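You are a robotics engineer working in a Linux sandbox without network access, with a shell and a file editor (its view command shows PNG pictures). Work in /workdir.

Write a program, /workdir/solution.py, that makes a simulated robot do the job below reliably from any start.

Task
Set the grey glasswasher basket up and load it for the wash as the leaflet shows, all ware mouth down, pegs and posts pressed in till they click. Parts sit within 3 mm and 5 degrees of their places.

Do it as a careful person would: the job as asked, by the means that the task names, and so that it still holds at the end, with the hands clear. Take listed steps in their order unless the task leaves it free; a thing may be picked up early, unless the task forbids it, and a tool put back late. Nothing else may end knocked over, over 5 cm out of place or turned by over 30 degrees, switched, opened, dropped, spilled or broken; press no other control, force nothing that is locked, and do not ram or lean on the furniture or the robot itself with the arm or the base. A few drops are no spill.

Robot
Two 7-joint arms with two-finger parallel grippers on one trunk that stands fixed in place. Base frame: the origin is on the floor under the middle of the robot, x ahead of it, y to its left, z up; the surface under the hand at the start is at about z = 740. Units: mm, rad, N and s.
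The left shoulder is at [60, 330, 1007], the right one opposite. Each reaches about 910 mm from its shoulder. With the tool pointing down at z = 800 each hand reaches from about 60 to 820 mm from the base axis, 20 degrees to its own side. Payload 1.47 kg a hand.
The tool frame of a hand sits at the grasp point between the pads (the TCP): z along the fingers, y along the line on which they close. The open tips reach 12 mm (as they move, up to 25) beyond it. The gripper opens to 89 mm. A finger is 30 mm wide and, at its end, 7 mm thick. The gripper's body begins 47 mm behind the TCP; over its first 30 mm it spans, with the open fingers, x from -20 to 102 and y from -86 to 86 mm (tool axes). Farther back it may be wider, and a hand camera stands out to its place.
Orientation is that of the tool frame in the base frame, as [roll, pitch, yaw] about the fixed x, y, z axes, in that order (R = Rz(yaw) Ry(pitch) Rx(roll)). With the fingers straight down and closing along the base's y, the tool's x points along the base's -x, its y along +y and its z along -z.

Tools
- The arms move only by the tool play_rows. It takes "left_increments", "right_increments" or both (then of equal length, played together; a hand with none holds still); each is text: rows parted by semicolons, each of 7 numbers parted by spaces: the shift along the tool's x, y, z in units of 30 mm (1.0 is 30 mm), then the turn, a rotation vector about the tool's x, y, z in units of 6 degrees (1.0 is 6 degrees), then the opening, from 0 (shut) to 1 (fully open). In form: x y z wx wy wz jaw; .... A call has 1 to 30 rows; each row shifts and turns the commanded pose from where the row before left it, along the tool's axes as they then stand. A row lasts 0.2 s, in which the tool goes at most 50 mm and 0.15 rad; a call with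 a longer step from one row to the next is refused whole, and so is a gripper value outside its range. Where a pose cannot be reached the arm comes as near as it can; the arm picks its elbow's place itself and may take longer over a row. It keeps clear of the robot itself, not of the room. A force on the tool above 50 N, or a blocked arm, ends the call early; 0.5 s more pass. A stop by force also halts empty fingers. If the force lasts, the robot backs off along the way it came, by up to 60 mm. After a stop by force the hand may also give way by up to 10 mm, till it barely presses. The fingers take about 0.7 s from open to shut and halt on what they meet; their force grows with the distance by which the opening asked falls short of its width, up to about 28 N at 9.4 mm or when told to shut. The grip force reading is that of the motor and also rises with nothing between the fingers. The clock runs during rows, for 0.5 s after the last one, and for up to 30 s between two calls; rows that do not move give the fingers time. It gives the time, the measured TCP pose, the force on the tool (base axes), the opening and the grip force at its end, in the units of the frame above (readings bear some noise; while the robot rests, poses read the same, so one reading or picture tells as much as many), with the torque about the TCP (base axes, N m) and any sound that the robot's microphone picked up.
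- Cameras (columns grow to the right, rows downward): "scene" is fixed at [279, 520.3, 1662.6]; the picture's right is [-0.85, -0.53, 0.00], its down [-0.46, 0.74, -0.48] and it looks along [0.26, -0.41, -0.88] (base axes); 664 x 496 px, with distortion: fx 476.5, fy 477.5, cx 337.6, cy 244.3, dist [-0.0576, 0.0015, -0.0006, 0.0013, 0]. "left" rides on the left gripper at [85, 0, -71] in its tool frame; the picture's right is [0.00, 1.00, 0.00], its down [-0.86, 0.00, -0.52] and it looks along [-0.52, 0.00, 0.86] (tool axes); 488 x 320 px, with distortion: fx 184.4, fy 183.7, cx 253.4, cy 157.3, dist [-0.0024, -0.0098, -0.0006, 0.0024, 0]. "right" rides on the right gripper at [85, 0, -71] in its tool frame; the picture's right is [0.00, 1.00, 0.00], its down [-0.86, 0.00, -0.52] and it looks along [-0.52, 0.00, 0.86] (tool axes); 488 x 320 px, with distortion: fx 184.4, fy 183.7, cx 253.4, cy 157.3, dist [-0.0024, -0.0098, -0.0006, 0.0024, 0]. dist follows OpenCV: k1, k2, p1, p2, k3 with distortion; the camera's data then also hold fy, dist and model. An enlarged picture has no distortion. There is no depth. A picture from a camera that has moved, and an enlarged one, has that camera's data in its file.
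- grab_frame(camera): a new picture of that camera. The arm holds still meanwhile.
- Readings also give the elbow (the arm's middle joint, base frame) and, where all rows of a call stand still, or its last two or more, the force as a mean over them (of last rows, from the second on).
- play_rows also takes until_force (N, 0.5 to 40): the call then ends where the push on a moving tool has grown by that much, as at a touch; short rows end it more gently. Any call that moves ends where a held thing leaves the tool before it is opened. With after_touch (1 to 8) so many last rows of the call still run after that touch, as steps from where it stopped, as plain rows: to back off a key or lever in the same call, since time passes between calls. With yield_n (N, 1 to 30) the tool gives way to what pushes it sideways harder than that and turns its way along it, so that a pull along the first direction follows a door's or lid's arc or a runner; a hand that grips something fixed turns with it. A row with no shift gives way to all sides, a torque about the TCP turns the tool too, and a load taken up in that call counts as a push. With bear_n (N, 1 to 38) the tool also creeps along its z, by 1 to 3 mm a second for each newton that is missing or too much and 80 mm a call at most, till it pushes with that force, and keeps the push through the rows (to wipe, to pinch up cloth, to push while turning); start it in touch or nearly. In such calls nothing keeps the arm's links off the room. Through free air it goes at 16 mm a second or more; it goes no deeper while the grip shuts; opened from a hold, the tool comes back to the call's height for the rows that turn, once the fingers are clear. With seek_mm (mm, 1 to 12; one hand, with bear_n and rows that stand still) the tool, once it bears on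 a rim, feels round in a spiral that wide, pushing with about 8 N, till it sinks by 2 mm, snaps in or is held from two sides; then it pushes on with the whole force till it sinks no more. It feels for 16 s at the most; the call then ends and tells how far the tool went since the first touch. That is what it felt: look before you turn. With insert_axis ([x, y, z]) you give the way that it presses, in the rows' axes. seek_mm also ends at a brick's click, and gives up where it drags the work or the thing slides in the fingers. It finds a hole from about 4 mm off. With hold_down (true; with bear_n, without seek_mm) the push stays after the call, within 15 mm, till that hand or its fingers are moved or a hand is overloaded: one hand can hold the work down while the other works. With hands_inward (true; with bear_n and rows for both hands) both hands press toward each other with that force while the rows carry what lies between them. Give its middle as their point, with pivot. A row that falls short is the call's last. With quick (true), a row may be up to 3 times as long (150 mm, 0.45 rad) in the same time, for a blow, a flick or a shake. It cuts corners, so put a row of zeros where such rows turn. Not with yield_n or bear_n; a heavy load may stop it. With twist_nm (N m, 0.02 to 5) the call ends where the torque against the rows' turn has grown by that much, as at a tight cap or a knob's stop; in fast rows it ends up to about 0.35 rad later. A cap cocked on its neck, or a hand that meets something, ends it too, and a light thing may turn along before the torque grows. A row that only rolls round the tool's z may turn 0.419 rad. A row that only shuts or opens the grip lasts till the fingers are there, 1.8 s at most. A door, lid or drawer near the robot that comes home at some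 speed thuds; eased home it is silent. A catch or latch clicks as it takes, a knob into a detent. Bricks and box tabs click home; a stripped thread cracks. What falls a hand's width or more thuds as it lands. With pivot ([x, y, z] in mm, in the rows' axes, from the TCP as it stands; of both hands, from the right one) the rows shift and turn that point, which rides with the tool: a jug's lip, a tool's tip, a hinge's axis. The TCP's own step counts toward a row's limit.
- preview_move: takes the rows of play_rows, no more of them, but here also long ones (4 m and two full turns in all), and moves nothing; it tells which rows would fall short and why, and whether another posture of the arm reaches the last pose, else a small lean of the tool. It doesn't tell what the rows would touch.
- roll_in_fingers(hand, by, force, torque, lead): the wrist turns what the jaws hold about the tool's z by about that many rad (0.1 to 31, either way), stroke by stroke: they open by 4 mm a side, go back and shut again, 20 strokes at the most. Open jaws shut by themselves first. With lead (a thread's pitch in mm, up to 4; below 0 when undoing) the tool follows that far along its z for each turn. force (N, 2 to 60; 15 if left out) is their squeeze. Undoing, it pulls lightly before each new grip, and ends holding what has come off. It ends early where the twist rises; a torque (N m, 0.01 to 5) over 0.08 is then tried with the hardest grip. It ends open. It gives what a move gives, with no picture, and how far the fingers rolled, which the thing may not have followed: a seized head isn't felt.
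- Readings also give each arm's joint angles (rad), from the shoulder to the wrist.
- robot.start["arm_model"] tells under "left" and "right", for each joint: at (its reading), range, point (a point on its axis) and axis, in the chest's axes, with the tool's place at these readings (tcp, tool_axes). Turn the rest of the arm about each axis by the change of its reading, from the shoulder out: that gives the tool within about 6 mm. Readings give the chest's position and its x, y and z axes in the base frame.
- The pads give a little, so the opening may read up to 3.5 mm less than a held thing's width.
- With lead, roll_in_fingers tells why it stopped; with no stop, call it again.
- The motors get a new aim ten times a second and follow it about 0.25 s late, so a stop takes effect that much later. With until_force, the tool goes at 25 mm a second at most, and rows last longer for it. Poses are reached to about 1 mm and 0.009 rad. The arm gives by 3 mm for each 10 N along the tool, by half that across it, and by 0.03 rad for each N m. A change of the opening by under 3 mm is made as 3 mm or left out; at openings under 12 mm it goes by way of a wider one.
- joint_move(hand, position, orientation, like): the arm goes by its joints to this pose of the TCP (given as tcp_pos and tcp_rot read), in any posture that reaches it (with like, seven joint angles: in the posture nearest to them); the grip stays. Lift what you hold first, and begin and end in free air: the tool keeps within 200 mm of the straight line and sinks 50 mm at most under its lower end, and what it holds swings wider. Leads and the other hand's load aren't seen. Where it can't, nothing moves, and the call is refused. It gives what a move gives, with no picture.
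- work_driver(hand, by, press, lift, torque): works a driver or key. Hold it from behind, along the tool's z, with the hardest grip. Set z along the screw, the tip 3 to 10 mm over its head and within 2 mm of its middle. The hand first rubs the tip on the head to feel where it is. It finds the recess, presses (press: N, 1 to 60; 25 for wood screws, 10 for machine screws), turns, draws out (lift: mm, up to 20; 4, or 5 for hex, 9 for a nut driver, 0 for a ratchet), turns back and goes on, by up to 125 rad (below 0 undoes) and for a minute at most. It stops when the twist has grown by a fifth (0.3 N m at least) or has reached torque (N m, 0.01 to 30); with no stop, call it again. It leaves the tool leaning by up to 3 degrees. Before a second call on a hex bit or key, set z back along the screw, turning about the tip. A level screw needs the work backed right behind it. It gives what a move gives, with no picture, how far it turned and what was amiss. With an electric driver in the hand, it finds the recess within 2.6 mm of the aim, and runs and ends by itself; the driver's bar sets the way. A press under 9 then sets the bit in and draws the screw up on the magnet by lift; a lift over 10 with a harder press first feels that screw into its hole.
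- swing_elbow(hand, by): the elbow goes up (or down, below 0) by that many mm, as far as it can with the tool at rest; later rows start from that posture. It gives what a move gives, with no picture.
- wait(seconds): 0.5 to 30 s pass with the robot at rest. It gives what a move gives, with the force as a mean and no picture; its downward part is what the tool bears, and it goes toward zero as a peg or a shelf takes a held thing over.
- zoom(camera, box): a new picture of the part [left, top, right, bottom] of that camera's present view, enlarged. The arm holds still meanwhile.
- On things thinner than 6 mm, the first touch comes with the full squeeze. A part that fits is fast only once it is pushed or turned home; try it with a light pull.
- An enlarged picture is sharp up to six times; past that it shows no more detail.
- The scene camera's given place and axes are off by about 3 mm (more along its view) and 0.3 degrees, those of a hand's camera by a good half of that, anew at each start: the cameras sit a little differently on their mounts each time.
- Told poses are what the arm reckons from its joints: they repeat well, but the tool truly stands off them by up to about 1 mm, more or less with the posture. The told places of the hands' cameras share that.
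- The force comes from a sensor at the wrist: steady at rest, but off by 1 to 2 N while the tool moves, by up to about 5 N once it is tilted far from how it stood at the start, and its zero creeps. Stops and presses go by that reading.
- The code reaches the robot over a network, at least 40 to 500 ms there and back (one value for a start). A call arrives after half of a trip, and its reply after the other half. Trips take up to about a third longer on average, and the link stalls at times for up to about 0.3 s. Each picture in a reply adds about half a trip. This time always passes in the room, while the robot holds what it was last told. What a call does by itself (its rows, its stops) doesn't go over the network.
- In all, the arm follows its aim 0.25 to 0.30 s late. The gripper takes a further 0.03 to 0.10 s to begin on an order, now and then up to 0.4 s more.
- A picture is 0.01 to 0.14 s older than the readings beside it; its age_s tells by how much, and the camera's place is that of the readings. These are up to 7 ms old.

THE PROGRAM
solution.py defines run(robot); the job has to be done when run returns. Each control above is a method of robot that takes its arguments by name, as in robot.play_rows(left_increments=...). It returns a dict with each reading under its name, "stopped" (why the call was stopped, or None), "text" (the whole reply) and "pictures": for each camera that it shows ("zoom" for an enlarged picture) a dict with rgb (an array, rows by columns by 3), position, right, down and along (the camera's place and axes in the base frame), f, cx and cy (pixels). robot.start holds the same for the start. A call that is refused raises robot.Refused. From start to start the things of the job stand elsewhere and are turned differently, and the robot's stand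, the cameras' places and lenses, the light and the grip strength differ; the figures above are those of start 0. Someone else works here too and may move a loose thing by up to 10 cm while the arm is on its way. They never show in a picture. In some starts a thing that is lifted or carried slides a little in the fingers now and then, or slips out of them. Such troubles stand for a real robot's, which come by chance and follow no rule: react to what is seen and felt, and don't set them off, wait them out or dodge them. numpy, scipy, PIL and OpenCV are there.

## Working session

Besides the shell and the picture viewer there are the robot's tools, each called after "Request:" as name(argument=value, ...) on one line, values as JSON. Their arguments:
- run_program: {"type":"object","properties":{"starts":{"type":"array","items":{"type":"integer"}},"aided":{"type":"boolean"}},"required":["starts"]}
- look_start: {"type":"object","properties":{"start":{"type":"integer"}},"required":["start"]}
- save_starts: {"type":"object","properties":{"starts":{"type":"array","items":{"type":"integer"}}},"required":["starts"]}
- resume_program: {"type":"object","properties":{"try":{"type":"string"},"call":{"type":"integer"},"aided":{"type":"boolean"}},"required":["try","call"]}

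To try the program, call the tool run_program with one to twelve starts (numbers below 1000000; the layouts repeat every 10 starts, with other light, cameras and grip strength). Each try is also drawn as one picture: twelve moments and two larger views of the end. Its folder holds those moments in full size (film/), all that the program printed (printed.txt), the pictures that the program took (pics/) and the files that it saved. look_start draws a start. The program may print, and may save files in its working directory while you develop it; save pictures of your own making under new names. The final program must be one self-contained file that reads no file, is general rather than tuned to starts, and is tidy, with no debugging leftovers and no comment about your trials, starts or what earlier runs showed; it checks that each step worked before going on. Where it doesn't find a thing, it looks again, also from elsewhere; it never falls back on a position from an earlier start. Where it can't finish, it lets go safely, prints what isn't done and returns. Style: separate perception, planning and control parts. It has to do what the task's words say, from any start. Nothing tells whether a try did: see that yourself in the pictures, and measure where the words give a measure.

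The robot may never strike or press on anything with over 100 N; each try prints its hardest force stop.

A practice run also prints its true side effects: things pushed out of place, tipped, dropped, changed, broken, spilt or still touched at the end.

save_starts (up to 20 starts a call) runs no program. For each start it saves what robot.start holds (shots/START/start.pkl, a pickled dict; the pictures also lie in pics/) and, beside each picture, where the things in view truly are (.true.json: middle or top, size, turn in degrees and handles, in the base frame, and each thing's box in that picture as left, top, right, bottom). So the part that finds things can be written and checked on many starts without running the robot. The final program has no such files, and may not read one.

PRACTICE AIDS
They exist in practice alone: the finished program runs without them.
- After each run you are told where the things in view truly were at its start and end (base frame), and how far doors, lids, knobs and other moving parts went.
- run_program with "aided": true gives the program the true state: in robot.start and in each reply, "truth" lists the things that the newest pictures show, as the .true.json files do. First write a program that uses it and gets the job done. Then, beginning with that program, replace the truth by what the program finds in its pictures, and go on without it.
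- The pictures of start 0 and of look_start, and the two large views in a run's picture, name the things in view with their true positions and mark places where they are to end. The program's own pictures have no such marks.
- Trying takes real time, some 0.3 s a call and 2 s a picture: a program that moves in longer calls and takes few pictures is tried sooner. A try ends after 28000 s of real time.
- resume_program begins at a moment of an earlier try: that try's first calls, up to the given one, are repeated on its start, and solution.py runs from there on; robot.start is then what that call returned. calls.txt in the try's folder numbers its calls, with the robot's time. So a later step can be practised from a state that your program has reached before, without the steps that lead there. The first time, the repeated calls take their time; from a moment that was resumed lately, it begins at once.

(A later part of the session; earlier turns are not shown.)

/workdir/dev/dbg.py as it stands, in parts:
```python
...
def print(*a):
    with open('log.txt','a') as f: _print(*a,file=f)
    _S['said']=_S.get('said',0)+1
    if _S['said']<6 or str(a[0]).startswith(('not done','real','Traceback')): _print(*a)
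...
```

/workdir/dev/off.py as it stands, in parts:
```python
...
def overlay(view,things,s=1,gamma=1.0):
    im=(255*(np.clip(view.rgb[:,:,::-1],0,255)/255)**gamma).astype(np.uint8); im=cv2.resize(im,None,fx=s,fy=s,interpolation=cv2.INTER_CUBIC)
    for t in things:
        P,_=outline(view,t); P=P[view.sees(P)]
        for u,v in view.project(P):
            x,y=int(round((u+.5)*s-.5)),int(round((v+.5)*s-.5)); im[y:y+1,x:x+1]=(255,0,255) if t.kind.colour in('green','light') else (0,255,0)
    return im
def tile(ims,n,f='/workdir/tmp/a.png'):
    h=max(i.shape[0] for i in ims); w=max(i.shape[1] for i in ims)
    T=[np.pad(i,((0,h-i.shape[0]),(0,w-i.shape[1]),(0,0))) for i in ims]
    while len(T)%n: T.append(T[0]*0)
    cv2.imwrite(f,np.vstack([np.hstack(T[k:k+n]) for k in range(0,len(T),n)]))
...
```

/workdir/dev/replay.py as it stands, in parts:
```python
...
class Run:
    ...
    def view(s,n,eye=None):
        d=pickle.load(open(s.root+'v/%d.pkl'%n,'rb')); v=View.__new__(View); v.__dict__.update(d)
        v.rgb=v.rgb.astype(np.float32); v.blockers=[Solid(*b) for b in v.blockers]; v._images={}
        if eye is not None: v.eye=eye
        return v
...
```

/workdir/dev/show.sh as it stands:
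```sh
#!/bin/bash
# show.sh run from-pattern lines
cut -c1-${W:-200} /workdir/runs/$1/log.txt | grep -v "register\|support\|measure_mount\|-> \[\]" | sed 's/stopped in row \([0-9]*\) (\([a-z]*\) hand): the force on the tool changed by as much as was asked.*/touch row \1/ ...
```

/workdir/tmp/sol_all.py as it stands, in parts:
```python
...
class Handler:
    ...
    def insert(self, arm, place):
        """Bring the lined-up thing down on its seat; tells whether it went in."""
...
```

```bash
cd /workdir; ls runs/022_start37; W=190 dev/show.sh 022_start37 "INJECT" 34 | grep -v "~ play\|feel" 
```

```text
calls.txt
film
film.png
log.txt
pics
printed.txt
rec.pkl
solution.py
start.pkl
states.pkl
v
[ 217 #120] INJECT <cross divider [606.6 34.7 860.2] ax[0.01 0. 1. ] yaw-0.2 s0.97>
left cross divider: the cross divider has slipped from the fingers
[ 217 #120] > mend left cross divider
[ 228 #125] fit r88 [v45 v46] -> <cross divider [605.6 34.3 794.1] ax[-0. -0.09 1. ] yaw-0.9 s0.46> 
[ 228 #125] measure left cross divider [v45 v46] -> None ERR [-0.02 -1.44 -0.08] 0.6mm 5.1deg s0.46 clicks 0 
[ 228 #125] plan_pick r89 left cross divider -> [0.99 <G p[-0. -0. 4.6] z[ 0. 0. -1.] w3.0/19.0 c0.46>] 
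[ 228 #125] plan_pick r90 left cross divider -> [1.01 <G p[-0. -0. 4.6] z[ 0. 0. -1.] w3.0/19.0 c0.48>] 
[ 241 #129] fit r91 [v45 v46 v47] -> <cross divider [605.6 34.1 794.1] ax[-0. -0.09 1. ] yaw-0.8 s0.52> 
[ 250 #134] take right -> True w=2.9 F=[ 0.2 1.3 -0.1] (6s)
[ 253 #135] plan_place r93 left cross divider -> [0.46 <T [605.4 35.4 798.2] z[ 0. -0.01 -1. ] x[-1. 0. -0.]>] 
[ 253 #135] > seat right left cross divider <T [605.4 35.4 798.2] z[ 0. -0.01 -1. ] x[-1. 0. -0.]>
[ 257 #140] find_in_hand r96 [v48 v49] -> None (2s)
left cross divider: the cross divider can't be made out in the hand
[ 262 #142] plan_place r97 left cross divider -> [2.01 <T [605.8 36. 798.2] z[-0. 0.01 -1. ] x[ 1. -0. -0.]>] 
[ 262 #142] > seat right left cross divider <T [605.8 36. 798.2] z[-0. 0.01 -1. ] x[ 1. -0. -0.]>
[ 274 #148] find_in_hand r100 [v50 v51] -> <cross divider [610.7 38. 848.2] ax[0.01 0.07 1. ] yaw179.9 s0.56> (2s)
[ 279 #153] find_in_hand r103 [v52 v53] -> <cross divider [605.6 35.8 848.4] ax[-0. 0.01 1. ] yaw-180.0 s0.54> (4s)
[ 291 #158] fit r106 [v54 v55] -> <cross divider [606.3 39.3 793.4] ax[0. 0.02 1. ] yaw179.2 s0.38> 
[ 291 #158] measure left cross divider [v54 v55] -> None ERR [ 0.68 3.62 -0.78] 3.3mm 1.4deg s0.38 clicks 0 
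[ 295 #160] > mend left cross divider
[ 306 #165] fit r109 [v56 v57] -> <cross divider [606.3 37.8 793.4] ax[0. 0.04 1. ] yaw179.7 s0.52> 
[ 306 #165] measure left cross divider [v56 v57] -> None ERR [ 0.66 2.1 -0.74] 1.5mm 2.5deg s0.52 clicks 0 
[ 306 #165] > survey [cross divider] 0
[ 331 #179] change_posture right -> None (2s)
[ 335 #181] find_dividers r110 cross divider [v58 v59 v60 v61 v62 v63] [-561.28 133.72] -> [<cross divider [ 738.2 -282. 794.2] ax[-0.01 0. 1. ] yaw90.5 s0.54>] 
[ 335 #181] > inspect <cross divider [ 738.2 -282. 794.2] ax[-0.01 0. 1. ] yaw90.5 s0.54>
[ 345 #186] steady_fit r111 [v64 v65] -> <cross divider [ 735.2 -282.1 794.1] ax[-0.01 0. 1. ] yaw89.9 s0.96> 
[ 345 #186] plan_pick r112 right cross divider -> [0.20 <G p[0. 0. 4.6] z[ 0. -0. -1.] w3.0/19.0 c0.01>] 
[ 345 #186] plan_pick r113 right cross divider -> [inf None] 
[ 345 #186] > pick <cross divider [ 735.2 -282.1 794.1] ax[-0.01 0. 1. ] yaw89.9 s0.96> [v64 v65] <G p[0. 0. 4.6] z[ 0. -0. -1.] w3.0/19.0 c0.01> right
[ 350 #189] fit r114 [v64 v65 v66] -> <cross divider [ 735.1 -282.1 794.1] ax[-0.01 0. 1. ] yaw89.9 s0.96> 
```

```bash
cd /workdir; W=230 dev/show.sh 022_start35 "268 #152" 60 | grep -v "~ play\|feel\|change_post\|find_in_hand" | head -42; python - <<'E'
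import cv2,glob,numpy as np
ims=[]
for s in (34,35,37,39):
    f=sorted(glob.glob('runs/022_start%d/film/*'%s)); print([x.split('/')[-1] for x in f][-3:])
E
```

```text
[ 268 #152] INJECT <cross divider [ 736.4 -179.4 891.1] ax[-0. -0. 1.] yaw85.4 s0.85>
left cross divider: the cross divider has slipped from the fingers
[ 268 #152] > look_round <cross divider [ 736.4 -179.4 891.1] ax[-0. -0. 1.] yaw85.4 s0.85>
[ 277 #159] find_fallen_divider r99 cross divider [v55 v56 v57] [-369.37 10.63] -> [<cross divider [ 770.2 -183.1 826.8] ax[-0.4 0.03 0.92] yaw-94.7 s0.47>] 
[ 277 #159] > survey [cross divider] 0
[ 305 #174] > survey [cross divider] 1
[ 341 #197] find_fallen_divider r102 cross divider [-409.79 710.21] -> [<cross divider [ 786.8 -183.4 794.4] ax[-0.01 -0. 1. ] yaw-94.8 s0.76>] (3s)
[ 341 #197] > inspect <cross divider [ 786.8 -183.4 794.4] ax[-0.01 -0. 1. ] yaw-94.8 s0.76>
[ 353 #202] steady_fit r103 [v74 v75] -> <cross divider [ 785. -184.1 794.6] ax[-0.01 -0. 1. ] yaw-94.6 s0.81> 
[ 353 #202] plan_pick r104 left cross divider -> [inf None] 
[ 353 #202] plan_pick r105 left cross divider -> [inf None] (2s)
[ 353 #202] plan_pick r106 left cross divider -> [inf None] 
[ 353 #202] plan_pick r107 left cross divider -> [inf None] (2s)
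[ 353 #202] plan_pick r108 left cross divider -> [inf None] 
[ 353 #202] plan_pick r109 left cross divider -> [inf None] (2s)
left cross divider: the cross divider lies where it can't be taken
[ 353 #202] > survey [cross divider] 0
[ 384 #217] > survey [cross divider] 1
[ 420 #240] find_fallen_divider r112 cross divider [-409.79 710.21] -> [<cross divider [ 786.4 -183.6 796. ] ax[-0.03 -0.01 1. ] yaw85.3 s0.78>] (2s)
[ 420 #240] > survey [cross divider] 2
[ 457 #262] find_fallen_divider r114 cross divider [-409.79 710.21] -> [<cross divider [ 790.9 -183.7 808.4] ax[ 0.14 -0.03 0.99] yaw85.5 s0.56>] (3s)
[ 457 #262] > inspect <cross divider [ 790.9 -183.7 808.4] ax[ 0.14 -0.03 0.99] yaw85.5 s0.56>
[ 469 #267] fit r115 [v102 v103] -> <cross divider [ 785.5 -184. 798.7] ax[-0. -0.01 1. ] yaw85.4 s0.92> 
[ 469 #267] fit r116 [v102 v103] -> <cross divider [ 784.6 -195.2 798.7] ax[-0. -0.01 1. ] yaw85.4 s0.87> 
[ 469 #267] fit r117 [v102 v103] -> <cross divider [ 785.8 -181.1 798.8] ax[-0. -0.01 1. ] yaw85.4 s0.88> 
[ 469 #267] fit r118 [v102 v103] -> <cross divider [ 784.1 -202. 798.7] ax[-0. -0.01 1. ] yaw85.4 s0.83> 
[ 469 #267] fit r119 [v102 v103] -> <cross divider [ 786.9 -167.1 798.8] ax[-0. -0.01 1. ] yaw85.4 s0.80> 
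[ 469 #267] right_way_up r120 [v102 v103] -> <cross divider [ 785.5 -184. 798.7] ax[-0. -0.01 1. ] yaw85.4 s0.92> 
[ 469 #267] plan_pick r121 left cross divider -> [6.93 <G p[-66.3 1.2 7.4] z[ 0.41 -0.05 -0.91] w3.0/19.0 c5.11>] 
[ 469 #267] plan_pick r122 left cross divider -> [inf None] 
[ 469 #267] > pick <cross divider [ 785.5 -184. 798.7] ax[-0. -0.01 1. ] yaw85.4 s0.92> [v102 v103] <G p[-66.3 1.2 7.4] z[ 0.41 -0.05 -0.91] w3.0/19.0 c5.11> right
[ 478 #270] fit r123 [v102 v103 v104] -> <cross divider [ 785.5 -184. 798.6] ax[-0. -0.01 1. ] yaw85.4 s0.94> 
[ 486 #275] take right -> True w=3.2 F=[0. 0.1 0.5] (4s)
[ 488 #276] plan_place r125 left cross divider -> [2.07 <T [589.2 187.6 801.8] z[ 0.41 -0.05 -0.91] x[0.91 0.02 0.41]>] 
[ 488 #276] > seat right left cross divider <T [589.2 187.6 801.8] z[ 0.41 -0.05 -0.91] x[0.91 0.02 0.41]>
[ 510 #292] fit r134 [v109 v110] -> <cross divider [655.3 187.3 794.8] ax[-0. 0.01 1. ] yaw0.2 s0.91> 
[ 510 #292] measure left cross divider [v109 v110] -> None ERR [0.42 0.06 0.37] 0.6mm 0.5deg s0.91 clicks 0 
[ 514 #294] > survey [cross divider] 0
[ 545 #310] find_dividers r135 cross divider [v111 v112 v113 v114 v115 v116] [-409.79 285.21] -> [<cross divider [651.4 186.5 794.3] ax[ 0. -0.01 1. ] yaw-179.8 s0.71>] 
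[ 545 #310] > survey [cross divider] 1
[ 579 #332] find_dividers r136 cross divider [-409.79 710.21] -> [<cross divider [655.7 186.5 795.2] ax[ 0. -0. 1.] yaw-179.8 s0.74>] (2s)
[ 579 #332] find_fallen_divider r137 cross divider [-409.79 710.21] -> [<cross divider [ 738.8 -183.8 801.3] ax[ 0.07 -0.08 0.99] yaw85.1 s0.47>] (2s)
['09_1229s.png', '10_1437s.png', '11_1723s.png']
['09_507s.png', '10_635s.png', '11_761s.png']
['09_313s.png', '10_371s.png', '11_434s.png']
['09_1673s.png', '10_2061s.png', '11_2441s.png']
```

```bash
cd /workdir; python - <<'E'
import sys; sys.path.insert(0,'/workdir/dev')
from replay import *
ims=[]
for name,ns in (('022_start37',(45,46,48,56,57)),('022_start35',(55,56,57,102))):
    R=Run(name)
    ims+=[cv2.resize(overlay(R.view(n),[]),None,fx=1.3,fy=1.3) for n in ns]
tile(ims,3)
E
```

```text
(no output)
```

View /workdir/tmp/a.png

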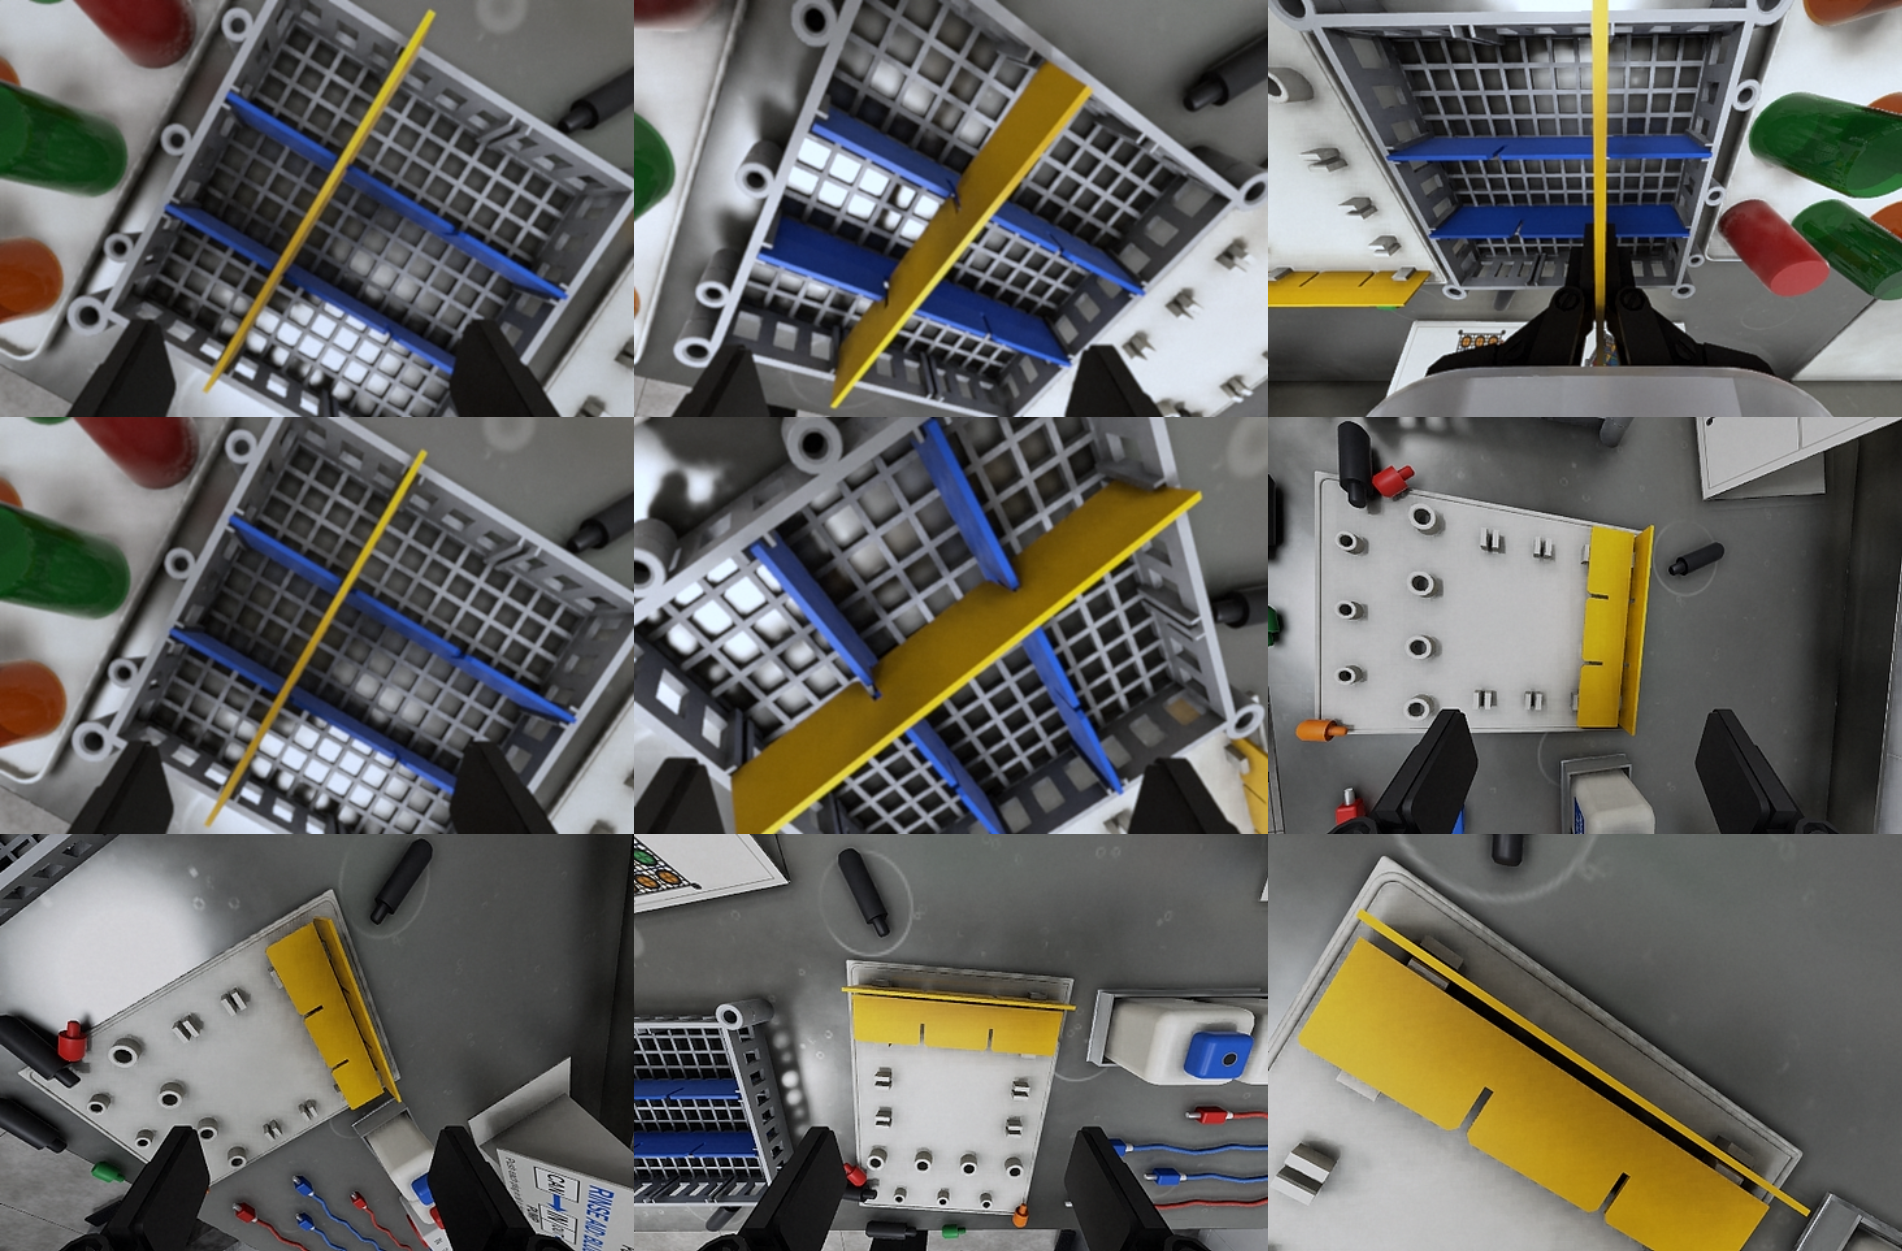

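```bash
cd /workdir; for s in 34 39; do echo == $s; grep -h "INJECT\|ERR\|^[a-z].*: \|> hand_over\|> lay_down\|> pick\|find_fallen\|> inspect\|take " runs/022_start$s/log.txt | sed 's/  */ /g; s/<G p.*w\([0-9.]*\)\/.*> / w\1 /; s/divider//g; s/-> None//; s/> hand_over \([a-z]*\).*/HANDOVER \1/; s/\[-[0-9. ]*\] ->//' | grep -v "has slipped" | cut -c1-150 | head -30; done; python - <<'E'
import cv2,glob,numpy as np
ims=[cv2.imread(sorted(glob.glob('runs/022_start%d/film/*'%s))[-1]) for s in (34,39)]
print(ims[0].shape); cv2.imwrite('tmp/a.png',np.hstack(ims))
E
```

```text
== 34
[ 54 #40] > inspect <long  [ 579.3 -270.2 794.5] ax[-0. -0. 1.] yaw91.8 s0.86>
[ 84 #46] > pick <long  [ 579.5 -271.1 795.3] ax[-0. -0. 1.] yaw92.0 s0.92> [v24 v25]  w3.0 right
[ 100 #52] take right -> True w=2.9 F=[0.5 0. 0.4] (4s)
[ 107 #55] INJECT <long  [637.5 -11.4 890.5] ax[0. 0. 1.] yaw90.2 s0.93>
[ 117 #60] measure far long  [v27 v28]  ERR [-1.32 -0.02 0.03] 0.5mm 2.5deg s0.14 clicks 0 
far long : the long  is not in its place
[ 126 #66] find_fallen_ r56 long  [v29 v30 v31]  [<long  [658.1 -72. 782.1] ax[ 0.98 -0.18 -0.01] yaw-100.5 s0.93>] 
[ 126 #66] > inspect <long  [658.1 -72. 782.1] ax[ 0.98 -0.18 -0.01] yaw-100.5 s0.93>
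[ 139 #72] > pick <long  [658.3 -72. 781.6] ax[ 0.98 -0.17 0.02] yaw-100.3 s0.93> [v32 v33]  w46.0 right
[ 163 #79] take right -> True w=46.1 F=[0. 0.6 0.1] (6s)
[ 165 #80] HANDOVER right
[ 185 #89] take left -> True w=3.2 F=[ 0.4 0.5 -0.1] (8s)
[ 218 #108] measure far long  [v41 v42]  ERR [-0.47 -0.78 0.37] 1.1mm 0.3deg s0.96 clicks 0 
[ 222 #110] > inspect <long  [ 629.7 -268.7 794. ] ax[-0. -0. 1.] yaw92.1 s0.82>
[ 234 #116] > pick <long  [ 629.4 -269.8 795.2] ax[-0. -0. 1.] yaw92.0 s0.93> [v43 v44]  w3.0 right
[ 254 #125] take right -> True w=2.9 F=[0.6 0.1 0.2] (6s)
[ 262 #129] INJECT <long  [ 607.8 -168.6 890.6] ax[-0. -0. 1.] yaw91.0 s0.92>
[ 273 #137] find_fallen_ r85 long  [v46 v47 v48]  [<long  [645.1 -52. 813.1] ax[0.33 0.01 0.94] yaw-90.1 s0.60>] 
[ 273 #137] > inspect <long  [ 628.7 -254.7 793.5] ax[ 0.01 -0. 1. ] yaw91.6 s0.89>
[ 280 #142] > pick <long  [ 629.3 -255.1 794.8] ax[ 0.01 -0. 1. ] yaw91.6 s0.97> [v49 v50]  w3.0 right
[ 300 #150] take right -> True w=2.9 F=[0.2 0. 0.4] (5s)
[ 334 #174] measure near long  [v58 v59]  ERR [ 0.42 -0.27 0.16] 0.5mm 0.2deg s0.92 clicks 0 
[ 341 #177] > inspect <cross  [ 731.3 -265.3 794.3] ax[0. 0. 1.] yaw92.5 s0.64>
[ 349 #182] > pick <cross  [ 729.4 -266.5 795.4] ax[0. 0. 1.] yaw92.0 s0.97> [v60 v61]  w3.0 right
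[ 366 #190] take right -> True w=2.9 F=[0.2 0. 0.6] (5s)
[ 372 #193] INJECT <cross  [ 687.7 -163.6 890.7] ax[0.01 0. 1. ] yaw61.0 s0.96>
[ 382 #200] find_fallen_ r111 cross  [v63 v64 v65]  [<cross  [ 675.5 -272.8 801.3] ax[ 0.04 -0.12 0.99] yaw-88.4 s0.69>] 
[ 382 #200] > inspect <cross  [ 675.5 -272.8 801.3] ax[ 0.04 -0.12 0.99] yaw-88.4 s0.69>
[ 401 #210] find_fallen_ r119 cross  [v68 v69 v70] [-460.01 -80.01] -> [<cross  [ 688.2 -265.8 783.4] ax[-0.82 -0.01 0.57] yaw87.9 s0.89>] 
[ 401 #210] > inspect <cross  [ 688.2 -265.8 783.4] ax[-0.82 -0.01 0.57] yaw87.9 s0.89>
== 39
[ 58 #39] > inspect <long  [ 562.5 -289.7 793.3] ax[-0. -0. 1.] yaw97.8 s0.83>
[ 90 #45] > pick <long  [ 561.4 -290.2 793.8] ax[ 0. -0. 1.] yaw97.5 s0.93> [v24 v25]  w3.0 right
[ 110 #53] take right -> True w=2.7 F=[-0.5 0.1 0.2] (6s)
[ 117 #56] INJECT <long  [ 573.1 -165.7 890.9] ax[0. 0. 1.] yaw171.6 s0.94>
[ 126 #63] find_fallen_ r56 long  [v27 v28 v29]  [<long  [ 517.4 -251.2 748.2] ax[-0.85 -0.25 -0.46] yaw106.6 s0.98>] 
[ 126 #63] > inspect <long  [ 517.4 -251.2 748.2] ax[-0.85 -0.25 -0.46] yaw106.6 s0.98>
far long : the long  lies where it can't be taken
[ 134 #67] > inspect <long  [ 516.5 -252.1 748.8] ax[-0.87 -0.26 -0.43] yaw106.7 s0.96>
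far long : the long  lies where it can't be taken
[ 189 #86] > inspect <long  [ 615. -282.6 793.8] ax[0.02 0. 1. ] yaw97.7 s0.61>
[ 199 #91] > pick <long  [ 614.9 -282.9 794.7] ax[0.1 0.01 0.99] yaw97.4 s0.97> [v40 v41]  w3.0 right
[ 217 #97] take right -> True w=2.7 F=[0.5 0. 0. ] (5s)
[ 240 #111] measure far long  [v47 v48]  ERR [-0.26 0.7 0.42] 0.9mm 0.2deg s0.89 clicks 0 
[ 328 #154] find_fallen_ r91 long   [<long  [ 516.9 -250.9 748.6] ax[-0.85 -0.25 -0.47] yaw106.5 s0.90>] (3s)
[ 374 #177] find_fallen_ r93 long   [<long  [ 518.3 -250.4 749.7] ax[-0.85 -0.25 -0.46] yaw106.9 s0.95>] (6s)
[ 374 #177] > inspect <long  [ 518.3 -250.4 749.7] ax[-0.85 -0.25 -0.46] yaw106.9 s0.95>
near long : the long  lies where it can't be taken
[ 488 #224] find_fallen_ r108 long   [<long  [ 516.9 -251. 748.4] ax[-0.85 -0.25 -0.47] yaw106.5 s0.91>] (3s)
[ 533 #247] find_fallen_ r110 long   [<long  [ 518.3 -250.6 749.7] ax[-0.85 -0.25 -0.46] yaw-73.1 s0.96>] (3s)
[ 533 #247] > inspect <long  [ 518.3 -250.6 749.7] ax[-0.85 -0.25 -0.46] yaw-73.1 s0.96>
near long : the long  lies where it can't be taken
[ 643 #292] find_fallen_ r121 long   [<long  [ 516.9 -250.8 748.6] ax[-0.85 -0.25 -0.47] yaw-73.5 s0.93>] (3s)
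[ 686 #314] find_fallen_ r123 long   [<long  [ 518.3 -250.4 749.6] ax[-0.85 -0.26 -0.46] yaw107.0 s0.95>] (3s)
[ 686 #314] > inspect <long  [ 518.3 -250.4 749.6] ax[-0.85 -0.26 -0.46] yaw107.0 s0.95>
near long : the long  lies where it can't be taken
[ 804 #363] find_fallen_ r138 long   [<long  [ 517. -251. 748.5] ax[-0.85 -0.25 -0.47] yaw106.5 s0.94>] (3s)
[ 848 #385] find_fallen_ r140 long   [<long  [ 518.1 -250.6 749.7] ax[-0.85 -0.25 -0.46] yaw106.9 s0.96>] (3s)
[ 848 #385] > inspect <long  [ 518.1 -250.6 749.7] ax[-0.85 -0.25 -0.46] yaw106.9 s0.96>
near long : the long  lies where it can't be taken
[ 958 #429] find_fallen_ r151 long   [<long  [ 516.9 -250.9 748.7] ax[-0.85 -0.24 -0.47] yaw106.4 s0.92>] (3s)
(400, 640, 3)
```

```bash
cd /workdir; W=200 dev/show.sh 022_start34 "401 #210. > inspect" 200 | grep -v "change_post\|find_dividers\| fit r\|right_way" | head -24; python - <<'E'
import sys; sys.path.insert(0,'/workdir/dev')
from replay import *
ims=[]
for name,ns in (('022_start34',(68,71,72,73)),('022_start39',(30,31))):
    R=Run(name)
    ims+=[cv2.resize(overlay(R.view(n),[]),None,fx=1.3,fy=1.3) for n in ns]
tile(ims,3)
E
```

```text
[ 401 #210] > inspect <cross divider [ 688.2 -265.8 783.4] ax[-0.82 -0.01 0.57] yaw87.9 s0.89>
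[ 408 #214] plan_pick r126 left cross divider -> [8.37 <G p[61.4 -1.3 9. ] z[-0.21 0.05 -0.98] w3.0/19.0 c2.60>] (2s)
[ 408 #214] plan_pick r127 left cross divider -> [8.20 <G p[61.4 -1.3 9. ] z[-0.21 0.05 -0.98] w3.0/19.0 c2.72>] (2s)
[ 408 #214] > pick <cross divider [ 687.7 -266.2 784. ] ax[-0.83 -0.01 0.56] yaw87.7 s0.94> [v71 v72] <G p[61.4 -1.3 9. ] z[-0.21 0.05 -0.98] w3.0/19.0 c2.72> left
[ 429 #222] ~ play_rows touch row 5
[ 431 #223] ~ play_rows touch row 9
[ 433 #224] ~ play_rows touch row 7
[ 434 #225] ~ play_rows touch row 4
[ 434 #225] feel left [ 23.2 -5.76 -18.13] 4 -> 24.66 of 30.0 f4 F=[-0.2 0. 1.5] q=[ 0.81 1.13 -0.12 1.07 -1.22 0.35 0.1 ] (9s)
[ 436 #226] take left -> False w=18.3 F=[0.1 0.3 0.2] (15s)
left cross divider: the cross divider did not come between the fingers
[ 436 #226] > look_round <cross divider [ 687.7 -266.2 784. ] ax[-0.83 -0.01 0.56] yaw87.7 s0.94>
[ 451 #233] find_fallen_divider r131 cross divider [v74 v75 v76] [-455.94 -75.94] -> [<cross divider [ 692.5 -270.7 789.3] ax[0.09 0.01 1. ] yaw-90.4 s0.71>] 
[ 451 #233] > survey [cross divider] 0
[ 482 #249] > survey [cross divider] 1
[ 519 #272] > survey [cross divider] 2
left cross divider: no cross divider is to be found
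[ 560 #295] > survey [cross divider] 0
[ 593 #310] > survey [cross divider] 1
[ 632 #333] find_fallen_divider r139 cross divider [-559.66 560.34] -> [<cross divider [ 697.1 -278.9 807.8] ax[ 0.13 -0.15 0.98] yaw-91.1 s0.51>] (2s)
[ 632 #333] > survey [cross divider] 2
left cross divider: no cross divider is to be found
[ 678 #359] > survey [cross divider] 0
[ 711 #375] > survey [cross divider] 1
```

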